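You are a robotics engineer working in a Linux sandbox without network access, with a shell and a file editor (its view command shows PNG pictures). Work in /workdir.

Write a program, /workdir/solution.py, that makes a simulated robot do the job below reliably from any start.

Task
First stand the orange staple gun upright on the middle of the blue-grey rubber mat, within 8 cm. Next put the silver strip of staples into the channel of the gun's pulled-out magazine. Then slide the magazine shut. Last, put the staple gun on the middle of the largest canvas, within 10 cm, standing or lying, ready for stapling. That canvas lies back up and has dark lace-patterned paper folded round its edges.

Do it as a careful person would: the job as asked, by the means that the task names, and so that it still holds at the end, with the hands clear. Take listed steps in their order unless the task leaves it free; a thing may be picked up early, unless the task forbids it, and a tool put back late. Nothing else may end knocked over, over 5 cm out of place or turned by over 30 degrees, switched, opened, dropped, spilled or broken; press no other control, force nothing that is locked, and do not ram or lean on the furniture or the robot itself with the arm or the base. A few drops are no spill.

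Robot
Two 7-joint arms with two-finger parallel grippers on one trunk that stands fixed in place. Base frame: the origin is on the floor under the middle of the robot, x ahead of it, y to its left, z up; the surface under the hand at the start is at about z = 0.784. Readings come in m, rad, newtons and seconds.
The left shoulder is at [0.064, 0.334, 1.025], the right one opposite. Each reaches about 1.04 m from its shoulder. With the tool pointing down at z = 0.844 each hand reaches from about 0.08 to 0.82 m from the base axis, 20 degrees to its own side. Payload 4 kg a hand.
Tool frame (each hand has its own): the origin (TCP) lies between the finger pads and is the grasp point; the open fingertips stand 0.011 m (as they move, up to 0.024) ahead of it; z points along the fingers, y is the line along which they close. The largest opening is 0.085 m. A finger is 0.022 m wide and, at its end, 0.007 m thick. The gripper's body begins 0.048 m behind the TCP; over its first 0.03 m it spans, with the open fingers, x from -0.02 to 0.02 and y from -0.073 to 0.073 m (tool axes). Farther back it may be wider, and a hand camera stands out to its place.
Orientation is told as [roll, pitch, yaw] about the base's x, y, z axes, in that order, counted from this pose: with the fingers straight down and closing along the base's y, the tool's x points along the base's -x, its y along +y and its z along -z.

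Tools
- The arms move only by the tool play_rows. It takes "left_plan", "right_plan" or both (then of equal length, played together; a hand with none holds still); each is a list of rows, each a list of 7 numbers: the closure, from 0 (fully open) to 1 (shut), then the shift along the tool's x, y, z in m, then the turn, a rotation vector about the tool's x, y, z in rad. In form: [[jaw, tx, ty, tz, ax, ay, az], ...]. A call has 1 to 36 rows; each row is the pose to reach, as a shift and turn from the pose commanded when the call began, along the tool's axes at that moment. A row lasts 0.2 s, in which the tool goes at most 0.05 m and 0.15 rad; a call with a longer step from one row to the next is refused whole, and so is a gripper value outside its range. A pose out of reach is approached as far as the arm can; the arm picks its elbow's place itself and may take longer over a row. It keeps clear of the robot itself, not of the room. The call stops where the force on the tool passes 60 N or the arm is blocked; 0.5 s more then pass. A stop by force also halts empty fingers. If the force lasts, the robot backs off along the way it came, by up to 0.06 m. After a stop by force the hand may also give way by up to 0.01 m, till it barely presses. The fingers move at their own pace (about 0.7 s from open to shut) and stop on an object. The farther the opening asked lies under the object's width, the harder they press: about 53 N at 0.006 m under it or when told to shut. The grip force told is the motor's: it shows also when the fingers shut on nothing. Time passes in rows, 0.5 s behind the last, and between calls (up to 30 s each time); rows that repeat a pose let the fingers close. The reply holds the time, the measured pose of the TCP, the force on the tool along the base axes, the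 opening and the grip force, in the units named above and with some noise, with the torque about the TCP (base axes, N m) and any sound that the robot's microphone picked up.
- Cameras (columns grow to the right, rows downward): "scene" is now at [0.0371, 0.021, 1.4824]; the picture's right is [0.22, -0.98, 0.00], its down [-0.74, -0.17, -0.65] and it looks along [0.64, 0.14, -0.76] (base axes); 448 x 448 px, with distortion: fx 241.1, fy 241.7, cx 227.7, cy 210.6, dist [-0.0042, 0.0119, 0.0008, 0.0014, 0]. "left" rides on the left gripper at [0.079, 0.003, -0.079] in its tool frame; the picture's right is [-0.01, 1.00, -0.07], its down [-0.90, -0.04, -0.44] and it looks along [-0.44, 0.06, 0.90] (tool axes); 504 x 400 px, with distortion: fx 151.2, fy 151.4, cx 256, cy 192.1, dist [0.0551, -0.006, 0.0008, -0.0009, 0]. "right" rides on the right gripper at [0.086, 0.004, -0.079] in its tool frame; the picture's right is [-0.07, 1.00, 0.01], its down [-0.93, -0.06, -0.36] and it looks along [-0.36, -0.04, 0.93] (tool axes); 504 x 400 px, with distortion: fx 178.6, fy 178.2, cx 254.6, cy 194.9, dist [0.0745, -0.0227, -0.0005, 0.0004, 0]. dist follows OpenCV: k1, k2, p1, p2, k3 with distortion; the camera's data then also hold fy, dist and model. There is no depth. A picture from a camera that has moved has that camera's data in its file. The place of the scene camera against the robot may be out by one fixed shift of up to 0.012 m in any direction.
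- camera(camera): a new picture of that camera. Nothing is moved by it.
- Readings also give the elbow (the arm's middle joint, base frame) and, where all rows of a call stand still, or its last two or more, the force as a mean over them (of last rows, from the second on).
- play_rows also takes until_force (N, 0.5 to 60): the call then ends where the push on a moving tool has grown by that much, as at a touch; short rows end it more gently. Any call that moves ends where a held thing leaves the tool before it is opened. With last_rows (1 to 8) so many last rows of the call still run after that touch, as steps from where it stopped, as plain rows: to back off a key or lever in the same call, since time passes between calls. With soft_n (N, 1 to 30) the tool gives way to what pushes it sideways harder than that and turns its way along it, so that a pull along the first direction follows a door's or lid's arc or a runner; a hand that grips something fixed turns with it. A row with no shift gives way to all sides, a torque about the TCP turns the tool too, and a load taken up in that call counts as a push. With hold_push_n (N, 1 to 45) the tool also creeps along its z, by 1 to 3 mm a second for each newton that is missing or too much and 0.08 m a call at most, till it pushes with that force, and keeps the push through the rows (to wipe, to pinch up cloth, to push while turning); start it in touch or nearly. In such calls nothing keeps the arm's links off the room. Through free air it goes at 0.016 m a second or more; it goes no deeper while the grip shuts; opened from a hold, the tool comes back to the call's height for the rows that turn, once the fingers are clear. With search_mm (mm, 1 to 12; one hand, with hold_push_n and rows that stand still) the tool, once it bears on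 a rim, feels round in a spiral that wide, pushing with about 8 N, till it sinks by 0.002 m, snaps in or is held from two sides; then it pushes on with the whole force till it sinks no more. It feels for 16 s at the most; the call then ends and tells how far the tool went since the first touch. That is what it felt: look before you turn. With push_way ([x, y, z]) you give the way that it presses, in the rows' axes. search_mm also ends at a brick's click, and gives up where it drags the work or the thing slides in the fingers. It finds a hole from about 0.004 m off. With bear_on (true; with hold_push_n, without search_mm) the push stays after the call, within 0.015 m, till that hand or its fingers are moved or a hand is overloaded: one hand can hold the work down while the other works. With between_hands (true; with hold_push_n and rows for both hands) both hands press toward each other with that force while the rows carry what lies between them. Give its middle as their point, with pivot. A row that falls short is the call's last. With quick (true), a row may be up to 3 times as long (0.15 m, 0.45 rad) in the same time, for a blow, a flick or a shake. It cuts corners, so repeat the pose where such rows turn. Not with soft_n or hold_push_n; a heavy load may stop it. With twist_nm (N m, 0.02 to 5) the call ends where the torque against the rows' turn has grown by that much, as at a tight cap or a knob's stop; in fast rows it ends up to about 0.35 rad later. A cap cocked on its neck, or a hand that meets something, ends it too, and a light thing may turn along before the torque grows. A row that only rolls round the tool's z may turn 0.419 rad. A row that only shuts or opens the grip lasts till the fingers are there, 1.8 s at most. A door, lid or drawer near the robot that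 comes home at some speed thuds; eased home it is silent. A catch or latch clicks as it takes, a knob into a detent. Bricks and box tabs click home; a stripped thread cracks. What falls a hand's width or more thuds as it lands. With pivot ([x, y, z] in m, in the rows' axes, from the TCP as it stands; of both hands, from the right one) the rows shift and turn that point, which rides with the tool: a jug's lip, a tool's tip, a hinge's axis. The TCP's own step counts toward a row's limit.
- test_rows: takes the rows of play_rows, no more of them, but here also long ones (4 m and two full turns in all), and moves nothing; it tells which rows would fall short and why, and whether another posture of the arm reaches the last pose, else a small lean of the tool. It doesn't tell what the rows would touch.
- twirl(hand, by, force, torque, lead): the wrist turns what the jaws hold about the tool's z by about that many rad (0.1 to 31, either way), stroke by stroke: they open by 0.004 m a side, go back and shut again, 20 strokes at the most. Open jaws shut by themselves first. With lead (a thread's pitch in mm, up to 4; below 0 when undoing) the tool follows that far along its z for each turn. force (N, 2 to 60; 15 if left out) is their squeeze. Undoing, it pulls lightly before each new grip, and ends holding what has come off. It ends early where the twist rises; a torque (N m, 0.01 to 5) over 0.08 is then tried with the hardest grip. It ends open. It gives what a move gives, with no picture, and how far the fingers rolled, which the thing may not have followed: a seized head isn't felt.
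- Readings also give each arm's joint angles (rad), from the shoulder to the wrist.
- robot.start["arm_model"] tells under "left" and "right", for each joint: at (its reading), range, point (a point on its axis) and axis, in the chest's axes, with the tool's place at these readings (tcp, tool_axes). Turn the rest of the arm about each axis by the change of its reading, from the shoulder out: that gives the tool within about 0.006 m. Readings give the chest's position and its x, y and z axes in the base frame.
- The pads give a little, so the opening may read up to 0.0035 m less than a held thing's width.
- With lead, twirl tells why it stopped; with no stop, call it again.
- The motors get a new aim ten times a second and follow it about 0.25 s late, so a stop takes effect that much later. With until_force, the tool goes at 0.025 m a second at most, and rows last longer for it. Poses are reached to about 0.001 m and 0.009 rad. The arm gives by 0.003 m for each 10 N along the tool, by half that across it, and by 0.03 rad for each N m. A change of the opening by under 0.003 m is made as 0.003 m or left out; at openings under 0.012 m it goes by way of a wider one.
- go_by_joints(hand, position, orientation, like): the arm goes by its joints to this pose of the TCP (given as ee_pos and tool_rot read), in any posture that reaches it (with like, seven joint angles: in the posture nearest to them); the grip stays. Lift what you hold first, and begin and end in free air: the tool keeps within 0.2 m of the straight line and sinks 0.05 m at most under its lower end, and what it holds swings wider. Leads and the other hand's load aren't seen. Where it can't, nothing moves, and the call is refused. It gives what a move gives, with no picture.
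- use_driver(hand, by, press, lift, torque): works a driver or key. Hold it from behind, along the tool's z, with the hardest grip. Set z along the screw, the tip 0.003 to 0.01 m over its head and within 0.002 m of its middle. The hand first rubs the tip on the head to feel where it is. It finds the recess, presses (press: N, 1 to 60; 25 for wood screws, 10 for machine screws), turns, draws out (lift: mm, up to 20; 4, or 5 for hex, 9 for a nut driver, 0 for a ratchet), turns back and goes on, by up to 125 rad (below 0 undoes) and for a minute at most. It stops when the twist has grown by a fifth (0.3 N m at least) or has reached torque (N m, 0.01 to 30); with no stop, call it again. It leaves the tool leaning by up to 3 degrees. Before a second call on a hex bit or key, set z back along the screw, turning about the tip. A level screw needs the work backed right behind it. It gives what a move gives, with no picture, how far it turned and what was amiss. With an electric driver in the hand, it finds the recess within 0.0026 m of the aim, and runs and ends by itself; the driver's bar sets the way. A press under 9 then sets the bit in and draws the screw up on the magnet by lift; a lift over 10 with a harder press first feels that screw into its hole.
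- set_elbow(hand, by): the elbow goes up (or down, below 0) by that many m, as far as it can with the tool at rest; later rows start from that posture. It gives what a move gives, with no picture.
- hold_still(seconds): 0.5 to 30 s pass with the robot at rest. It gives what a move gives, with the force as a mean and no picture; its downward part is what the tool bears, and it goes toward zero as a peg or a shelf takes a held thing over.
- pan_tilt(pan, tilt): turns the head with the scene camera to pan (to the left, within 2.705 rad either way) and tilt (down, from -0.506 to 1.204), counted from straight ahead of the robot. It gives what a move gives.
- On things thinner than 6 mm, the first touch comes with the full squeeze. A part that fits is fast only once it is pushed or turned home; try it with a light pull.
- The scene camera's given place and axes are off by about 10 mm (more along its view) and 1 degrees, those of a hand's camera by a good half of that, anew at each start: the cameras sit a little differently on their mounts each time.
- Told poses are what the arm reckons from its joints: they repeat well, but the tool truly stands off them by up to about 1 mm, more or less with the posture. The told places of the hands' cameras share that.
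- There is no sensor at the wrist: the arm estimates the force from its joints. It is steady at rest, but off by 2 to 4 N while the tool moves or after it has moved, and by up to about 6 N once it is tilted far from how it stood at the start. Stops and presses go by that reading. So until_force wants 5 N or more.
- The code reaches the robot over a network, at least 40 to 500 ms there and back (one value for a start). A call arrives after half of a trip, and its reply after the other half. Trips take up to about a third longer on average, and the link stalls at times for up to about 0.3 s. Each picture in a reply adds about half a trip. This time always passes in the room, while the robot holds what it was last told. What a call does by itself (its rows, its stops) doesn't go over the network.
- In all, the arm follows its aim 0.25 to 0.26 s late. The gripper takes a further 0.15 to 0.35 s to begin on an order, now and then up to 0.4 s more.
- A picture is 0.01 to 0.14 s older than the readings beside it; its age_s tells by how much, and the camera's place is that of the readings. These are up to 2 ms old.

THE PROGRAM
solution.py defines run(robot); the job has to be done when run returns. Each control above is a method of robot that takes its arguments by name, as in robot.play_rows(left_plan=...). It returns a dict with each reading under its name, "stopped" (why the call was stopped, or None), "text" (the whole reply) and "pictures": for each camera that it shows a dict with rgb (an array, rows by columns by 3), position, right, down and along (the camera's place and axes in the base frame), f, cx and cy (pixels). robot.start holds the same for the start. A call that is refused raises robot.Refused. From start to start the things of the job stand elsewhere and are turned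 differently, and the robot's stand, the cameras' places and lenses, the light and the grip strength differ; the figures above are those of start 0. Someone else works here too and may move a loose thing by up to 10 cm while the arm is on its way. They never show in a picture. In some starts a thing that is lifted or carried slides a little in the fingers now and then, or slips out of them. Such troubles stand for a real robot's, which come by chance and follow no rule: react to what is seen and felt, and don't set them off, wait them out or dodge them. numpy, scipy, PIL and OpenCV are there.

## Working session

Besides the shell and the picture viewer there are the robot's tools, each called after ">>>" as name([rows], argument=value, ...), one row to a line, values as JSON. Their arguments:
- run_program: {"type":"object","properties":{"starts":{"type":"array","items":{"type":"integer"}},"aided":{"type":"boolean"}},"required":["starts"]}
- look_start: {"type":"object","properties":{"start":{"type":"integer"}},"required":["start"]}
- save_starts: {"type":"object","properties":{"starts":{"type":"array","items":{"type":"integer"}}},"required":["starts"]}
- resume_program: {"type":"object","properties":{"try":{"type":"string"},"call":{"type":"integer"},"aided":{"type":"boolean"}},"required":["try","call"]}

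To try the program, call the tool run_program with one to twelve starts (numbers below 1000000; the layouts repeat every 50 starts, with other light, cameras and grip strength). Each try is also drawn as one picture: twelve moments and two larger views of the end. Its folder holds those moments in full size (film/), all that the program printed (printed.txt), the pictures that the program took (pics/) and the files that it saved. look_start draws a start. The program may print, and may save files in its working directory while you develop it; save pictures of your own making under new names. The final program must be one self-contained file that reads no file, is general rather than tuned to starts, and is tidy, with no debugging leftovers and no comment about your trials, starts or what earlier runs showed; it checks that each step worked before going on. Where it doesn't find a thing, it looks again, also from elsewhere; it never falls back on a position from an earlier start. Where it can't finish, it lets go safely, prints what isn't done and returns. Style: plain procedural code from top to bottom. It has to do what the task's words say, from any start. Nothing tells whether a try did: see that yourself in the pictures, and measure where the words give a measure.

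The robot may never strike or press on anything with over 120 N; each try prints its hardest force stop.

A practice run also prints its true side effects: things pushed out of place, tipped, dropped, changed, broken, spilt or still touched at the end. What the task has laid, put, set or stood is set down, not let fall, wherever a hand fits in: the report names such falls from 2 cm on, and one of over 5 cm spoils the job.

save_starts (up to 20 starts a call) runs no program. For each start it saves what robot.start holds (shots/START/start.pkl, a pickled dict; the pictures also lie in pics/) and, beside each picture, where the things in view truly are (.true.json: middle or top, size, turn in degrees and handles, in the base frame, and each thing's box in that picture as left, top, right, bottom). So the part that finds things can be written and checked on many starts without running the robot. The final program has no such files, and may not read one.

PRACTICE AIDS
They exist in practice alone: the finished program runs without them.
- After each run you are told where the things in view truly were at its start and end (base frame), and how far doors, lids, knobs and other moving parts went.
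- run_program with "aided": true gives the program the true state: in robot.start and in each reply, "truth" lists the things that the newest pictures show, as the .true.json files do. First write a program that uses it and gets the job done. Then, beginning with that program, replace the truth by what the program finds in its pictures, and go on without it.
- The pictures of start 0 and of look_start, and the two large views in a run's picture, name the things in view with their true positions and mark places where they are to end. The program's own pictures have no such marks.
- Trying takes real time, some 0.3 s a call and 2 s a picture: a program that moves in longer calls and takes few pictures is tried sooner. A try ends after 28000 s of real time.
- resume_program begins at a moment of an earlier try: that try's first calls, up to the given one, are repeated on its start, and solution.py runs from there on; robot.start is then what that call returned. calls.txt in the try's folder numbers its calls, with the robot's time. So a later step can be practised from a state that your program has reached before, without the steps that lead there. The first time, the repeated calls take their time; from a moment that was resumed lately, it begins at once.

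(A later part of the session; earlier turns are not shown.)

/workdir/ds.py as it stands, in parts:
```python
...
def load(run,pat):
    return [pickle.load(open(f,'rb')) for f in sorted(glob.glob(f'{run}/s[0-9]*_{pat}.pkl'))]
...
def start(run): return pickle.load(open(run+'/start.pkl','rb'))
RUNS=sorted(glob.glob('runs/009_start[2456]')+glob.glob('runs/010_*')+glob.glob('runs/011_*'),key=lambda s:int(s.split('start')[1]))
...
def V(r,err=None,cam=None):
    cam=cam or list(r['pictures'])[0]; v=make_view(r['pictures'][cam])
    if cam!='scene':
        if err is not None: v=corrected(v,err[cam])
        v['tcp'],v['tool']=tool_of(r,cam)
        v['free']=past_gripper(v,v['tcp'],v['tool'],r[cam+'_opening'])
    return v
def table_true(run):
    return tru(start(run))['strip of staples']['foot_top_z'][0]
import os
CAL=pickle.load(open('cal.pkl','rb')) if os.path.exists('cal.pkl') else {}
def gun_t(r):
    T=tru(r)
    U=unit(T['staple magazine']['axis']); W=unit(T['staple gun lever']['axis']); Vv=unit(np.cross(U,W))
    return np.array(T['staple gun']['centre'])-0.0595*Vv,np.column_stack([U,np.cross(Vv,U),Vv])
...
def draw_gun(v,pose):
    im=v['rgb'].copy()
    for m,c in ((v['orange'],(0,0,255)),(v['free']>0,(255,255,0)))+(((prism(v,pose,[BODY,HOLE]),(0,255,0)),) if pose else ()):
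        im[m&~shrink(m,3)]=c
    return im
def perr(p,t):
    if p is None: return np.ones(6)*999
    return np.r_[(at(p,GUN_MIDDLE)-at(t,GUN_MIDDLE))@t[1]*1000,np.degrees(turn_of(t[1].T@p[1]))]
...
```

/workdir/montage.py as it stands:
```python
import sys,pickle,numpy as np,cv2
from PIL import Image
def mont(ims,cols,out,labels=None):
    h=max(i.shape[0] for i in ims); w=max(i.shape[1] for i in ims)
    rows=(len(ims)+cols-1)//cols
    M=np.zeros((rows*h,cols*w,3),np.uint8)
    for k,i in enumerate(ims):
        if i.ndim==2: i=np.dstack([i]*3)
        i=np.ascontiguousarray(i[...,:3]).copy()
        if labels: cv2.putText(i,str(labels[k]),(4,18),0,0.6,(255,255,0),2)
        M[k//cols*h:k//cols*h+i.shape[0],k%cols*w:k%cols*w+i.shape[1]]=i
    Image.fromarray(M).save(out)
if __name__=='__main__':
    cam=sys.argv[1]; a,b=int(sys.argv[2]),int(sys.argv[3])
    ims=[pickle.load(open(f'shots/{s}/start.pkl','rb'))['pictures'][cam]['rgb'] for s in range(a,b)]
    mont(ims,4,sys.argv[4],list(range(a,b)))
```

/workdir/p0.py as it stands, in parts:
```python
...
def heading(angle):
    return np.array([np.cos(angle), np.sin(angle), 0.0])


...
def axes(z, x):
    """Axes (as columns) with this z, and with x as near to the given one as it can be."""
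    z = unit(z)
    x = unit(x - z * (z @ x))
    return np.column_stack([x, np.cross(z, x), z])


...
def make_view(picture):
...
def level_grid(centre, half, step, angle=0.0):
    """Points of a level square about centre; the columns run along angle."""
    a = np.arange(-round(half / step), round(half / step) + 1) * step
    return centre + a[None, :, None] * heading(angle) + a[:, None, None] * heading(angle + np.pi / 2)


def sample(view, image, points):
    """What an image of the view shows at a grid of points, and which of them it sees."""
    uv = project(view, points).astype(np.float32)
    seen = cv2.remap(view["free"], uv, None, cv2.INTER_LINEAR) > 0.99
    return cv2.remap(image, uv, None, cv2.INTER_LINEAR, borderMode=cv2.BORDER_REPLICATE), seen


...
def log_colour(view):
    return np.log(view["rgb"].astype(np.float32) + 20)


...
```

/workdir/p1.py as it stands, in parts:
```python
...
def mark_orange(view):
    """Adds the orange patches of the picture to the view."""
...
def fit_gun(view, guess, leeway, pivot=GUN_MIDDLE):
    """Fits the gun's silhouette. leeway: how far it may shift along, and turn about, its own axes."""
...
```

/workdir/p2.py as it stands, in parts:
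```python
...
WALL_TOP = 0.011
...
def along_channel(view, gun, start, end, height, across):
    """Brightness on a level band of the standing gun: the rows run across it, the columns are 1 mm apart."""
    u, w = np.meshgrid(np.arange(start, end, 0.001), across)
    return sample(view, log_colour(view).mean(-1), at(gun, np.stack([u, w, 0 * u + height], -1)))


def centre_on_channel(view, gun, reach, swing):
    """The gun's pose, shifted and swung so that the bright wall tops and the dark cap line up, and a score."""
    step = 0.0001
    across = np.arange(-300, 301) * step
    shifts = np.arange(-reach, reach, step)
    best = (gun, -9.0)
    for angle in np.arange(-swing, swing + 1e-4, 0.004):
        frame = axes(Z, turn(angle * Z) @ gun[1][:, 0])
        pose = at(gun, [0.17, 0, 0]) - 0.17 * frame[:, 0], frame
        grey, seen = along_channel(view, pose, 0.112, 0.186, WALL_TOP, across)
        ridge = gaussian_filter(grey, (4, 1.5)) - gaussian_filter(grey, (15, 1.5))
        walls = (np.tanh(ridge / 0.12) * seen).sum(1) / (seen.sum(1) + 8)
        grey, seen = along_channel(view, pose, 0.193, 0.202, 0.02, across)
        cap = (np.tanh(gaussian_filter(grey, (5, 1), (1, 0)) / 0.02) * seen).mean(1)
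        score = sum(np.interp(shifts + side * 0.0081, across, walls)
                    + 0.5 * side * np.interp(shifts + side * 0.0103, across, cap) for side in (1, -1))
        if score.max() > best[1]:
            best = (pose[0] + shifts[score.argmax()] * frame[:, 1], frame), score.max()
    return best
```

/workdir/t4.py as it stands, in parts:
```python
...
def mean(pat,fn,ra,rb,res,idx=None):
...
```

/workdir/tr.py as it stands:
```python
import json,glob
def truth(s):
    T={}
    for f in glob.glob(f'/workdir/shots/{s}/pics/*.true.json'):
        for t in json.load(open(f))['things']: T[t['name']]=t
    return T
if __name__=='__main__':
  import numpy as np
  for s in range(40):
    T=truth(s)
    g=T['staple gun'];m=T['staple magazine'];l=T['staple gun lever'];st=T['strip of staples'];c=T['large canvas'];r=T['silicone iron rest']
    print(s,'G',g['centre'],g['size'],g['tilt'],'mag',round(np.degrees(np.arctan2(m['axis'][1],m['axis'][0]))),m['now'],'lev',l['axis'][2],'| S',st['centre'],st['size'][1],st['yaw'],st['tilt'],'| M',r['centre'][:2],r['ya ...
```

View /workdir/v/a.png

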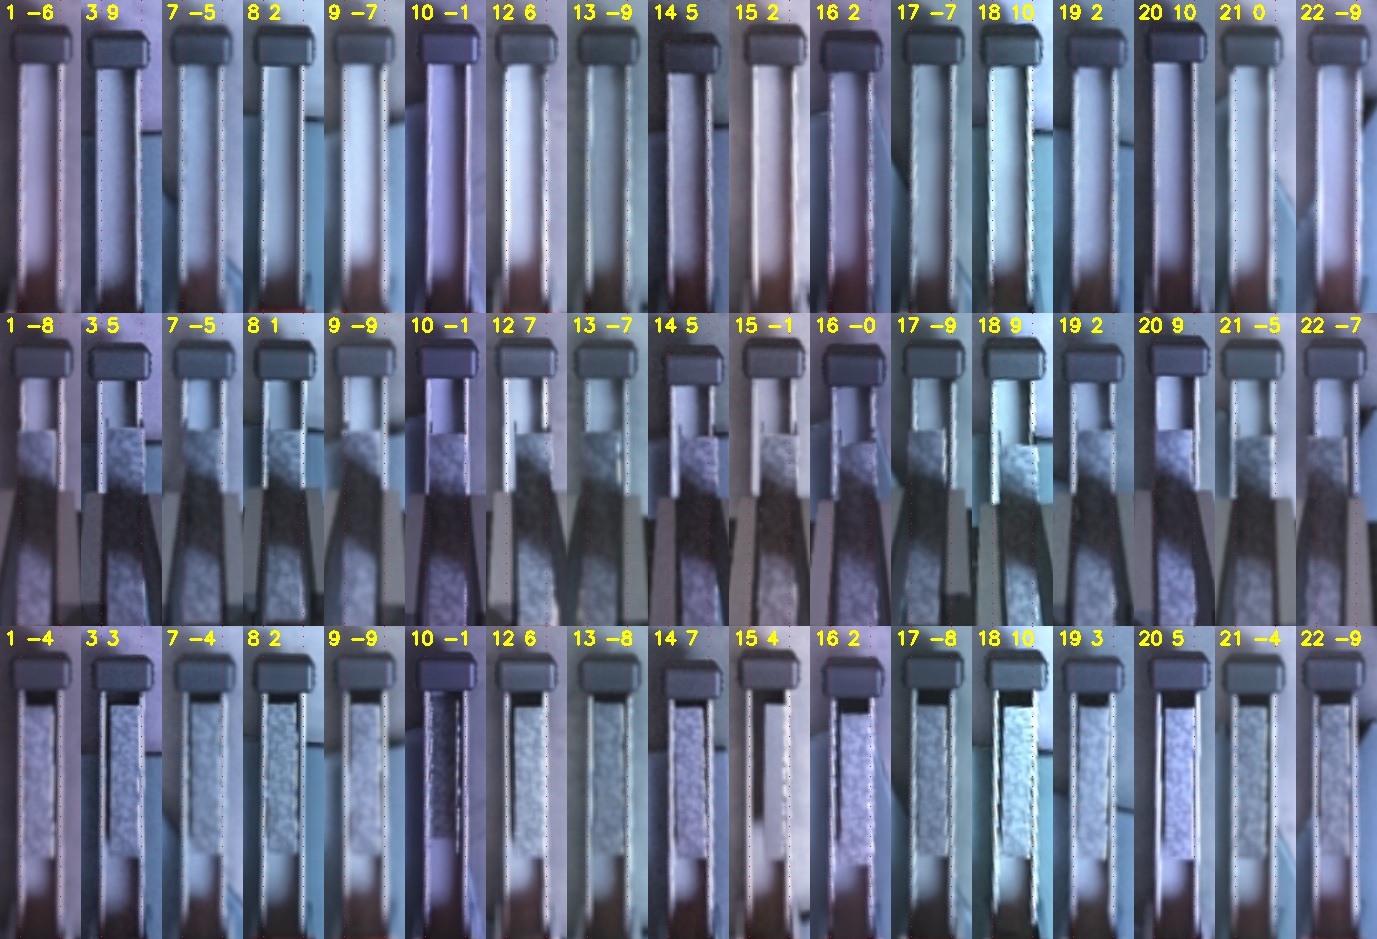

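```bash
cd /workdir && cat > t16.py <<'EOF'
from ds import *
import sys
across=np.arange(-200,201)*0.0001
def peaks(v,t,u0,u1):
    g,s=along_channel(v,t,u0,u1,WALL_TOP,across)
    r=(gaussian_filter(g,(4,1.5))-gaussian_filter(g,(15,1.5))).mean(1)
    e=gaussian_filter(g,(4,1.5),(1,0)).mean(1)
    R=across[:150][r[:150].argmax()],across[250:][r[250:].argmax()]
    E=across[:140][e[:140].argmax()],across[260:][e[260:].argmin()]
    return np.array(R)*1000,np.array(E)*1000
for pat in ('gunL2','ch4','ch1'):
  A=[]
  for run in RUNS:
    rs=load(run,pat)
    if not rs or not load(run,'gunL2'): continue
    r=rs[0]; t=gun_t(r); v=V(r,CAL[run])
    a,ea=peaks(v,t,0.125,0.15); b,eb=peaks(v,t,0.172,0.186)
    g,s=along_channel(v,t,0.192,0.200,0.02,across); e=gaussian_filter(g,(4,1),(1,0)).mean(1)
    c=np.array([across[:140][e[:140].argmin()],across[260:][e[260:].argmax()]])*1000
    g,s=along_channel(v,t,0.175,0.205,0.02,across[170:230]); e=gaussian_filter(g,(1,1),(0,1)).mean(0); 
    A.append(np.r_[a-b.mean(),b-b.mean(),eb-b.mean(),c-b.mean(),b.mean(),175+e.argmin()])
  A=np.array(A); print(pat,np.round(np.median(A,0),2),'\n   sd',np.round(A.std(0),2)); print(A[:,-2])
EOF
python3 t16.py
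```

```text
gunL2 [ -7.75   7.85  -7.8    7.8   -8.85   8.95  -8.75  11.65  -0.5  192.  ] 
   sd [0.21 0.21 0.09 0.09 0.18 0.15 1.33 0.33 0.89 2.36]
[-0.5   1.2   0.25 -0.1   0.05 -1.45 -0.1  -0.8  -0.5  -2.2  -0.6  -1.    0.7  -0.95 -0.4   1.3  -1.25]
ch4 [ -7.9   8.   -7.8   7.8  -8.8   8.9  -8.8  11.8  -0.4 186. ] 
   sd [0.22 0.2  0.08 0.08 1.41 0.14 1.42 0.17 0.65 4.05]
[-0.3  -0.4  -1.15 -0.35 -0.6  -0.4   0.2  -1.2  -1.    0.4  -0.95 -0.9  -1.25  0.1  -1.7   0.4   0.55]
ch1 [-12.    11.15  -7.75   7.75  -8.8    8.85  -8.85  11.8   -0.65 192.  ] 
   sd [3.77 3.65 0.07 0.07 0.13 0.12 1.2  0.2  0.78 4.91]
[-0.8   0.8  -0.65 -0.65 -0.35 -0.85  0.35  0.   -1.65 -1.8  -1.4  -1.15 -0.3   0.2  -1.25  0.9  -0.05]
```

```bash
cd /workdir && python3 -c "
from PIL import Image
im=Image.open('v/a.png').crop((0,0,486,130)); im.resize((1458,390),Image.BICUBIC).save('v/b.png')"
```

```text
(no output)
```

View /workdir/v/b.png

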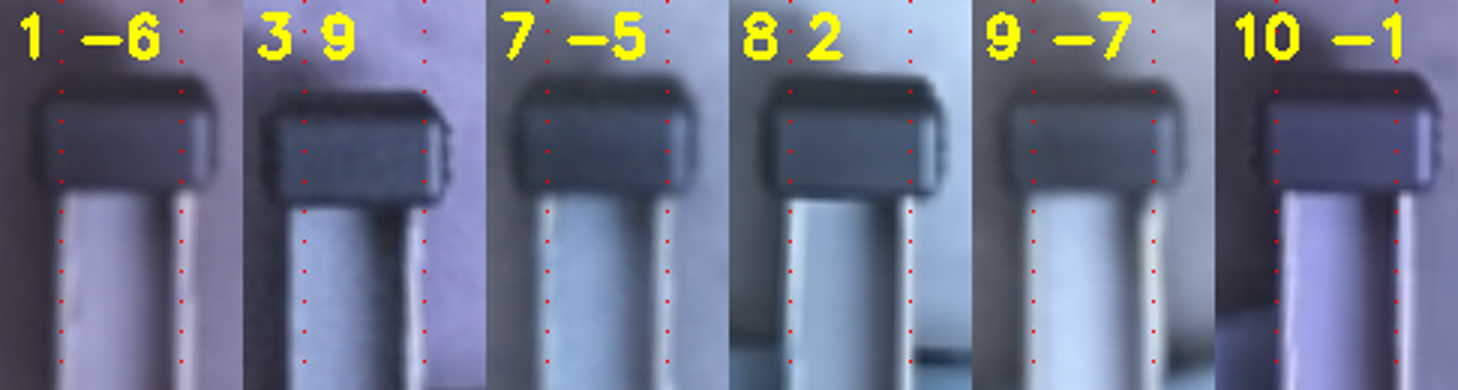

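```bash
cd /workdir && sed -i 's/side \* 0.0081/side * 0.0078/; s/side \* 0.0103/side * 0.0117/' p2.py && cat > t17.py <<'EOF'
from ds import *
import sys
ims=[];names=[]
for mode in (0,1):
  for run in RUNS:
    rs=load(run,'ch1')
    if not rs or not load(run,'gunL2'): continue
    v=V(rs[0],CAL[run])
    if mode==0:
        z,y=np.meshgrid(np.arange(0.035,-0.025,-0.0004),np.arange(-0.016,0.0161,0.0004),indexing='ij'); P=np.stack([0*z+0.011,y,z],-1)
    else:
        x,y=np.meshgrid(np.arange(0.04,-0.02,-0.0004),np.arange(-0.016,0.0161,0.0004),indexing='ij'); P=np.stack([x,y,0*x+0.02],-1)
    im,seen=sample(v,v['rgb'],v['tcp']+P@v['tool'].T)
    for k in (26,54): im[::10,k]=(255,0,0)
    ims.append(im); names.append(run[14:])
mont(ims,len(ims)//2,'v/a.png',names)
EOF
python3 t17.py; python3 t14.py | sed 's/|.*CH/CH/'
```

```text
1 CH -0.5 -0.3deg (2.26) -0.4 (1.90) -1.7 (1.26) -2.5 (2.23)
2 |[0. 0.] 2 1.15/0.50 |[0. 0.] -2 0.68/0.52 |[-1.  0.] -2 0.87/0.18
3 CH 1.1 0.7deg (2.41) -0.6 (1.97) 0.1 (0.85) 0.6 (2.13)
4 |[ 0. -1.] -1 1.21/0.41 |[0. 0.] -1 1.13/0.28 |[1. 0.] -1 1.41/0.26
5 |[0. 4.] -1 0.72/0.35 |[ 0. -1.] -1 0.80/0.52 |[0. 0.] -1 1.01/0.17
6 |[-0. -0.] 0 0.93/0.44 |[0. 0.] 0 0.93/0.55 |[0. 0.] 0 1.01/0.35
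7 CH 0.1 -0.0deg (2.26) 0.8 (1.83) 0.8 (1.29) 0.5 (2.11)
8 CH 0.1 -0.3deg (2.50) -0.4 (1.92) -0.3 (1.20) -0.1 (2.53)
9 CH -0.2 0.1deg (2.10) -1.6 (1.68) -1.3 (1.13) -1.5 (2.13)
10 CH -1.4 -0.1deg (2.32) 0.7 (1.65) 0.4 (0.94) 1.0 (2.39)
11 |[1. 1.] -3 0.86/0.52
12 CH 0.1 0.2deg (2.30) 0.1 (1.93) 0.7 (1.42) 0.1 (2.27)
13 CH -0.6 -0.5deg (2.25) -0.9 (1.85) -0.7 (1.27) -0.4 (2.18)
14 CH -0.8 0.5deg (2.26) -1.0 (1.80) -0.7 (0.89) -1.9 (2.27)
15 CH -2.1 0.2deg (2.44) 0.3 (2.15) -2.1 (1.33) -1.3 (2.17)
16 CH -0.5 0.0deg (2.41) -0.8 (2.00) -0.4 (0.79) -1.4 (2.34)
17 CH -0.9 -0.4deg (2.45) -0.2 (2.14) 0.0 (1.26) -1.0 (2.41)
18 CH 0.8 0.4deg (2.38) -1.0 (1.93) -1.4 (0.86) -2.1 (2.34)
19 CH -0.9 -0.1deg (2.17) 0.2 (1.47) -0.5 (0.79) 0.0 (2.32)
20 CH -0.4 0.3deg (2.25) -1.0 (1.64) 0.0 (0.52) 0.4 (2.15)
21 CH 1.3 0.1deg (2.28) -1.7 (1.90) -1.5 (1.45) -1.9 (2.46)
22 CH -1.2 -0.5deg (2.27) -1.4 (2.10) -0.6 (1.25) -1.4 (2.30)
```

View /workdir/v/a.png

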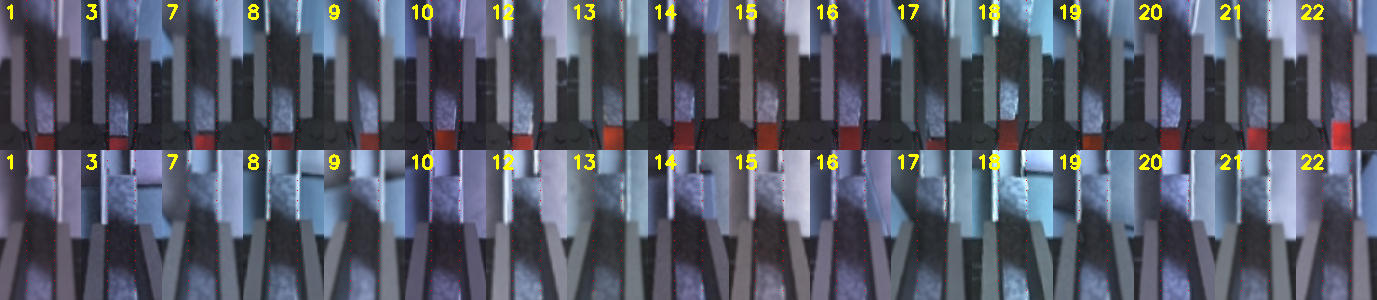

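```bash
cd /workdir && cat > t18.py <<'EOF'
from ds import *
ys=np.arange(-200,201)*0.0001
for run in RUNS:
  o=run[14:]
  for pat in ('strip3','ch1','ch2'):
    rs=load(run,pat)
    if not rs: continue
    v=V(rs[-1],CAL[run])
    z,y=np.meshgrid(np.arange(-0.006,0.012,0.001),ys); P=np.stack([0*z+0.011,y,z],-1)
    g,seen=sample(v,log_colour(v).mean(-1),v['tcp']+P@v['tool'].T)
    e=gaussian_filter(g.mean(1),4,1)
    a=ys[50:110][e[50:110].argmax()],ys[115:175][e[115:175].argmin()],ys[225:285][e[225:285].argmax()],ys[290:350][e[290:350].argmin()]
    a=np.array(a)*1000
    zs=np.arange(-200,350)*0.0001
    z,y=np.meshgrid(zs,np.array([-.0085,.0085])+a.mean()/1000); P=np.stack([0*z+0.011,y,z],-1)
    g,seen=sample(v,log_colour(v).mean(-1),v['tcp']+P@v['tool'].T); e=gaussian_filter(g.mean(0),4,1)
    o+=' | %s  %.2f %.2f  z0 %.1f'%(np.round(a,1),a[1:3].mean(),a[[0,3]].mean(),zs[e[:200].argmax()]*1000)
  print(o)
EOF
python3 t18.py
```

```text
1 | [-11.8  -6.4   6.7  12.2]  0.15 0.20  z0 -15.8 | [-11.8  -6.4   6.5  11.9]  0.05 0.05  z0 -16.4 | [-12.1  -6.7   6.3  11.7]  -0.20 -0.20  z0 -16.0
2 | [-11.6  -6.4   6.8  12. ]  0.20 0.20  z0 -12.3 | [-11.7  -6.5   6.7  11.9]  0.10 0.10  z0 -12.7
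3 | [-11.2  -5.9   7.3  12.5]  0.70 0.65  z0 -16.4 | [-11.6  -6.4   6.7  11.9]  0.15 0.15  z0 -14.2 | [-12.2  -7.    6.2  11.3]  -0.40 -0.45  z0 -13.6
4 | [-11.   -5.5   7.2  12.8]  0.85 0.90  z0 -14.2 | [-11.8  -6.2   6.5  12.1]  0.15 0.15  z0 -13.8
5 | [-11.7  -6.3   7.1  12.5]  0.40 0.40  z0 -14.7 | [-12.2  -6.7   6.8  12.2]  0.05 0.00  z0 -13.9
6
7 | [-11.8  -6.1   6.8  12.3]  0.35 0.25  z0 -15.0 | [-12.1  -6.6   6.2  11.7]  -0.20 -0.20  z0 -13.3 | [-11.9  -6.4   6.6  12.2]  0.10 0.15  z0 -12.2
8 | [-12.1  -6.8   6.4  11.7]  -0.20 -0.20  z0 -11.9 | [-11.9  -6.7   6.5  11.8]  -0.10 -0.05  z0 -12.2 | [-12.   -6.7   6.5  11.8]  -0.10 -0.10  z0 -12.2
9 | [-12.1  -6.5   6.5  12.3]  0.00 0.10  z0 -16.2 | [-12.   -6.5   6.5  12.1]  0.00 0.05  z0 -13.4 | [-12.   -6.5   6.7  12.3]  0.10 0.15  z0 -13.2
10 | [-11.7  -6.5   7.1  12.3]  0.30 0.30  z0 -12.7 | [-11.6  -6.4   7.   12.2]  0.30 0.30  z0 -13.4 | [-11.5  -6.3   7.3  12.5]  0.50 0.50  z0 -12.9
11
12 | [-11.9  -6.9   7.1  12.3]  0.10 0.20  z0 -16.9 | [-12.1  -6.7   6.9  12.2]  0.10 0.05  z0 -13.7 | [-12.2  -6.9   6.7  12. ]  -0.10 -0.10  z0 -13.5
13 | [-12.   -6.4   7.1  12.5]  0.35 0.25  z0 -12.8 | [-11.6  -6.1   7.4  12.7]  0.65 0.55  z0 -13.0 | [-12.1  -6.6   6.9  12.3]  0.15 0.10  z0 -13.1
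14 | [-11.8  -6.5   7.3  12.6]  0.40 0.40  z0 -12.5 | [-12.3  -7.    6.8  12.1]  -0.10 -0.10  z0 -12.3 | [-12.1  -6.8   6.9  12.2]  0.05 0.05  z0 -12.8
15 | [-11.4  -6.    7.3  12.7]  0.65 0.65  z0 -12.6 | [-11.9  -6.6   6.7  12.1]  0.05 0.10  z0 -12.9 | [-11.6  -6.3   7.1  12.4]  0.40 0.40  z0 -12.9
16 | [-12.2  -6.9   6.6  11.9]  -0.15 -0.15  z0 -16.2 | [-11.9  -6.6   6.9  12.2]  0.15 0.15  z0 -12.8 | [-12.2  -6.9   6.6  11.9]  -0.15 -0.15  z0 -12.7
17 | [-12.   -6.7   7.   12.2]  0.15 0.10  z0 -13.1 | [-12.2  -6.9   6.7  11.9]  -0.10 -0.15  z0 -13.4 | [-11.8  -6.6   7.   12.3]  0.20 0.25  z0 -13.6
18 | [-12.2  -7.    6.1  11.4]  -0.45 -0.40  z0 -15.8 | [-11.6  -6.4   6.7  12. ]  0.15 0.20  z0 -16.0 | [-12.4  -7.3   5.9  11.1]  -0.70 -0.65  z0 -15.8
19 | [-11.5  -6.2   7.   12.4]  0.40 0.45  z0 -16.2 | [-11.6  -6.2   6.9  12.3]  0.35 0.35  z0 -16.1 | [-11.7  -6.3   6.8  12.2]  0.25 0.25  z0 -16.1
20 | [-11.8  -6.6   6.8  12.1]  0.10 0.15  z0 -12.7 | [-11.9  -6.7   6.7  12. ]  0.00 0.05  z0 -15.6 | [-11.8  -6.6   6.8  12.1]  0.10 0.15  z0 -15.7
21 | [-12.3  -6.7   6.1  11.6]  -0.30 -0.35  z0 -14.2 | [-12.1  -6.7   6.1  11.5]  -0.30 -0.30  z0 -13.9 | [-12.3  -6.8   6.   11.5]  -0.40 -0.40  z0 -13.9
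22 | [-12.1  -6.6   6.5  11.9]  -0.05 -0.10  z0 -12.5 | [-11.7  -6.3   6.8  12.2]  0.25 0.25  z0 -15.5 | [-12.1  -6.7   6.4  11.9]  -0.15 -0.10  z0 -15.4
```

```bash
cd /workdir && cat > t19.py <<'EOF'
from ds import *
a=np.radians(22); G=(np.array([-0.068,0,0.065]),axes(np.array([np.cos(a),0,-np.sin(a)]),Z))
ims=[];names=[]
for run in RUNS:
    if not load(run,'gunL2'): continue
    o=run[14:]
    for pat in ('nose3','way','over'):
        r=load(run,pat)[0]
        try: t=gun_t(r)
        except KeyError: continue
        v=V(r,CAL[run]); v['free'][:]=1; mark_orange(v)
        M=v['tool']@G[1].T; g=(v['tcp']-M@G[0],M)
        p,s=fit_gun(v,g,[0.004,0.001,0.004,0.01,0.3,0.01],G[0]+0.005*G[1][:,2])
        e=perr(p,t); d=perr(g,t)
        o+=' | true %5.1f %5.1f %5.1f err %5.1f %5.1f %5.1f (%.2f)'%(d[0],d[2],d[4],e[0],e[2],e[4],s)
        if abs(e[4])>3: ims.append(draw_gun(v,p)[:,130:380]); names.append(run[14:]+pat)
    print(o)
if ims: mont(ims[:12],6,'v/a.png',names)
EOF
python3 t19.py
```

```text
1 | true   0.3  -0.5  -0.1 err   1.7  -4.7   1.7 (0.90) | true  -0.1  -0.1   0.3 err   0.4  -4.6   2.1 (0.89) | true  -0.0  -1.0   0.1 err   6.8   8.8  -7.3 (0.91)
3 | true   0.5  -0.2  -0.2 err   8.4  -8.0   2.9 (0.90) | true  -0.2  -0.4  -0.0 err   5.5 -13.2   7.4 (0.91) | true  -0.3  -0.5  -0.2 err   6.7  -8.7   3.4 (0.93)
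7 | true  -0.2   0.3  -0.1 err  -0.2  -6.5   3.3 (0.91) | true  -1.0  -2.4   0.4 err   0.1  -2.5  -1.4 (0.90) | true   0.6   0.7  -0.1 err   0.1  -7.1   4.0 (0.91)
8 | true   0.1   0.2  -0.2 err   0.6  -7.8   4.7 (0.85) | true  -0.0   5.0  -2.9 err   1.2   2.2  -3.5 (0.89) | true   0.4   5.0  -2.8 err   0.9   3.3  -2.5 (0.92)
9 | true  -0.1  -0.1  -0.2 err   2.1  -4.4   2.2 (0.84) | true   0.4  -0.0   0.1 err   0.4  -6.4   3.8 (0.90) | true   0.3  -0.1  -0.1 err   0.9  -6.9   3.3 (0.91)
10 | true   0.3   0.6  -0.1 err  -3.9  -7.3   7.4 (0.87) | true   0.3   1.0  -0.3 err  -3.7  -5.9   5.8 (0.87) | true  -0.1   0.1   0.1 err  -3.9  -5.0   4.7 (0.89)
12 | true   1.3  -0.0  -0.2 err  -0.7  -7.1   5.1 (0.85) | true   1.5   0.4  -0.2 err  -1.1  -5.5   4.3 (0.88) | true   1.0   0.2  -0.2 err  -1.0  -5.6   3.7 (0.88)
13 | true  -0.5  -0.4   0.1 err   2.9  -8.2   3.8 (0.91) | true  -5.4  12.0 -14.7 err   2.0  24.9 -25.7 (0.76) | true  -6.0  12.5 -15.0 err   2.2  23.4 -23.7 (0.79)
14 | true  -0.0  -0.2  -0.0 err  -3.0   2.0   0.9 (0.87) | true  -1.4   7.6  -8.9 err  -3.5   8.0  -9.9 (0.84) | true  -1.5   8.3  -8.6 err  -3.8   7.0  -7.4 (0.86)
15 | true   0.2  -0.4  -0.2 err   7.3  -9.8   2.7 (0.93) | true  -0.3  -0.1  -0.2 err   7.5  -8.3   1.9 (0.92) | true   0.6  -0.1  -0.1 err   8.1  -9.6   2.9 (0.92)
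16 | true  -0.1  -0.1  -0.1 err   2.7  -0.8   0.5 (0.87) | true   0.3  -0.4   0.4 err   0.6  -4.7   4.2 (0.87) | true   0.2  -0.4  -0.1 err   0.7  -5.1   3.7 (0.87)
17 | true  -0.2   0.4  -0.2 err  -0.4  -4.9   2.5 (0.90) | true  -0.0   1.1  -0.2 err  -1.2  -5.9   4.8 (0.92) | true  -0.9   1.4  -0.6 err  -0.7  -5.2   2.9 (0.94)
18 | true   0.4   0.3  -0.2 err   2.8  -4.9   2.9 (0.83) | true   1.2   0.2  -0.2 err   8.5   9.4  -7.7 (0.80) | true   0.1  -0.2  -0.5 err   8.1   5.0  -4.6 (0.77)
19 | true   0.9   0.3  -0.0 err  -0.2   0.2   0.6 (0.87) | true   0.5  -1.2   0.4 err  -2.3  -0.6  -0.2 (0.86) | true  -0.2  -0.3  -0.1 err  -2.8   0.1  -0.3 (0.86)
20 | true  -0.9   1.0  -0.3 err  -0.9  -6.7   3.6 (0.92) | true  -0.7  13.9 -10.2 err   1.9   4.1  -8.1 (0.86) | true  -1.2  12.9 -10.0 err   1.2   2.3  -5.2 (0.88)
21 | true  -0.3  -1.6   0.2 err   6.3 -11.2   3.3 (0.88) | true  -1.8   1.7   0.4 err   3.8  -8.7   4.4 (0.85) | true  -1.8  -1.0   0.5 err   9.8   9.7 -12.8 (0.89)
22 | true  -0.0  -0.8   0.2 err   4.5  -2.1   0.4 (0.87) | true   0.0  -1.1   0.7 err   1.3  -8.2   5.0 (0.90) | true  -0.3  -1.7   0.4 err   0.2  -8.8   5.3 (0.86)
```

View /workdir/v/a.png

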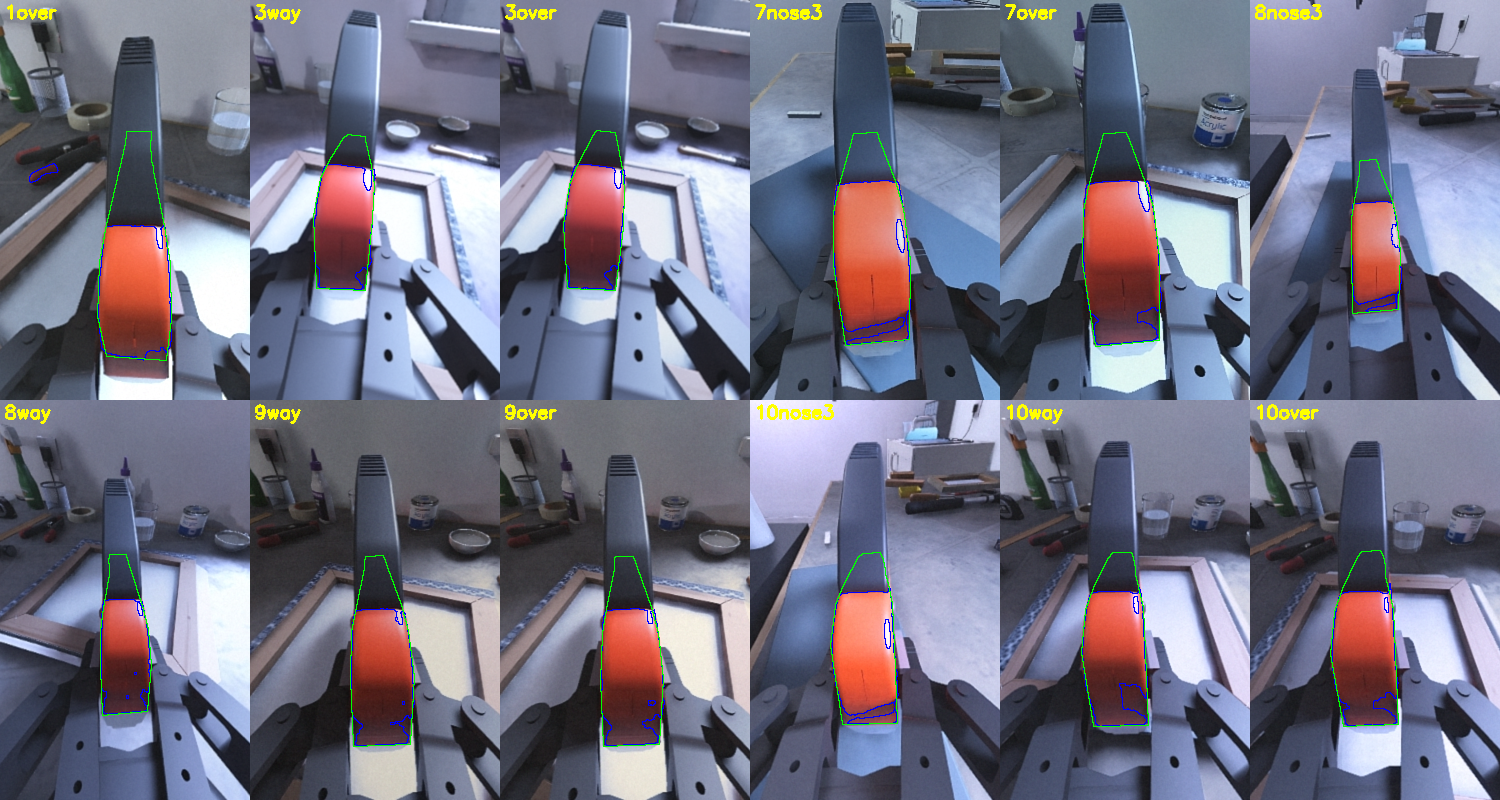

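```bash
cd /workdir && cat > t20.py <<'EOF'
from ds import *
from tr import truth
T=truth(3)
for k,t in T.items():
    if 'size' in t: print(k,t.get('centre') or t.get('top'),t['size'],t.get('yaw'))
ims=[]
for s in range(40):
    r=pickle.load(open(f'shots/{s}/start.pkl','rb')); T=truth(s)
    v=make_view(r['pictures']['scene']); z=T['strip of staples']['centre'][2]
    im=np.full((250,250,3),255,np.uint8)
    px=lambda p:np.round(np.array([(0.6-p[1])/0.0044,(1.25-p[0])/0.0044])).astype(np.int32)
    for k,t in T.items():
        if 'size' not in t or 'centre' not in t or 'yaw' not in t: continue
        c=np.array(t['centre']); a=np.radians(t['yaw']); 
        if c[2]>1.05 or c[2]<0.76: continue
        P=np.array([px(c+i*t['size'][0]/2*heading(a)+j*t['size'][1]/2*heading(a+np.pi/2)) for i,j in((1,1),(1,-1),(-1,-1),(-1,1))])
        col=(255,120,0) if k=='staple gun' else (255,0,255) if 'strip' in k else (0,120,255) if 'iron rest' in k else (0,160,0) if k=='large canvas' else (0,0,0) if t['size'][2]<0.045 else (255,0,0)
        cv2.polylines(im,[P],True,col,2 if 'strip' in k else 1)
    m=np.array(T['silicone iron rest']['centre']); m[0]=max(m[0],0.39)
    cv2.line(im,px(m-0.095*Y),px(m+0.095*Y),(255,120,0),4); cv2.line(im,px(m),px(m+0.203*Y),(120,120,120),2)
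    im[0]=0; im[:,0]=0
    cv2.putText(im,str(s),(4,245),0,0.6,(0,0,0),1); ims.append(im)
mont(ims,8,'v/a.png')
EOF
python3 t20.py
```

```text
staple gun [0.504, -0.235, 0.803] [0.028, 0.19, 0.118] 163.0
iron rest [0.414, -0.015, 0.791] [0.14, 0.3] -6.0
strip of staples [0.32, 0.171, 0.79] [0.011, 0.06, 0.008] -49.0
staple channel [0.441, -0.092, 0.81] [0.014, 0.088] 163.0
large canvas [0.748, -0.145, 0.794] [0.305, 0.305, 0.016] 7.0
silicone iron rest [0.414, -0.015, 0.789] [0.15, 0.31, 0.006] -6.0
small canvas [0.669, -0.638, 0.795] [0.203, 0.203, 0.016] -83.0
```

View /workdir/v/a.png

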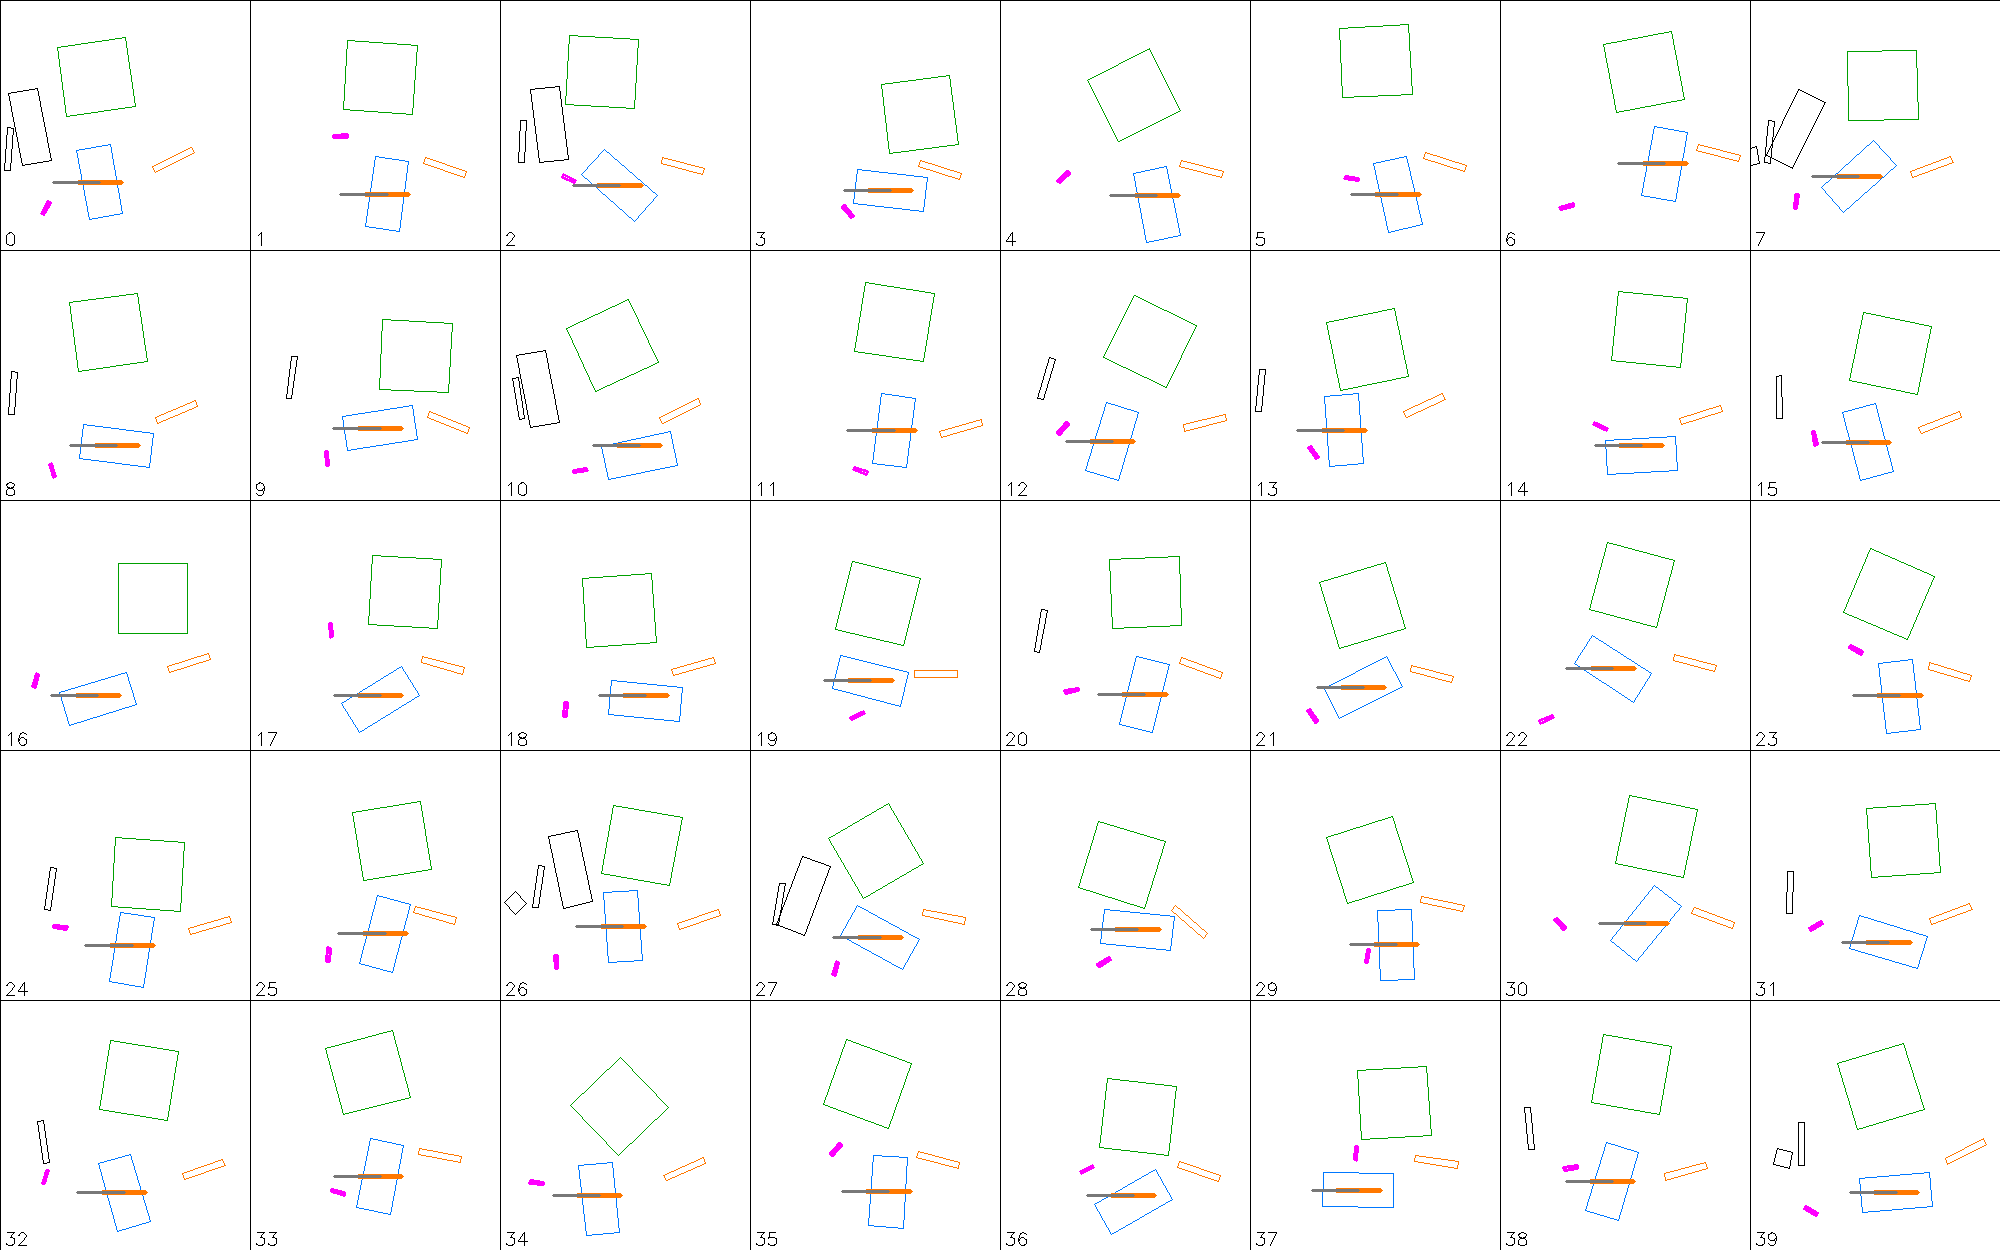

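```bash
cd /workdir && cat > t21.py <<'EOF'
from ds import *
from tr import truth
ims=[]
for s in range(40):
    r=pickle.load(open(f'shots/{s}/start.pkl','rb')); T=truth(s)
    m=np.array(T['silicone iron rest']['centre']); m[0]=max(m[0],0.39)
    grid=level_grid(m+0.2*Y,0.22,0.0025,-np.pi/2)[::-1]
    v=V(r,None,'left'); im,seen=sample(v,v['rgb'],grid)
    v=make_view(r['pictures']['scene']); im2,seen2=sample(v,v['rgb'],grid); im[~seen]=im2[~seen]
    im=np.ascontiguousarray(im); n=88
    cv2.rectangle(im,(n-18,n-8),(n+42,n+8),(0,255,0),1)
    ims.append(im)
mont(ims,8,'v/a.png',list(range(40)))
EOF
python3 t21.py
```

```text
(no output)
```

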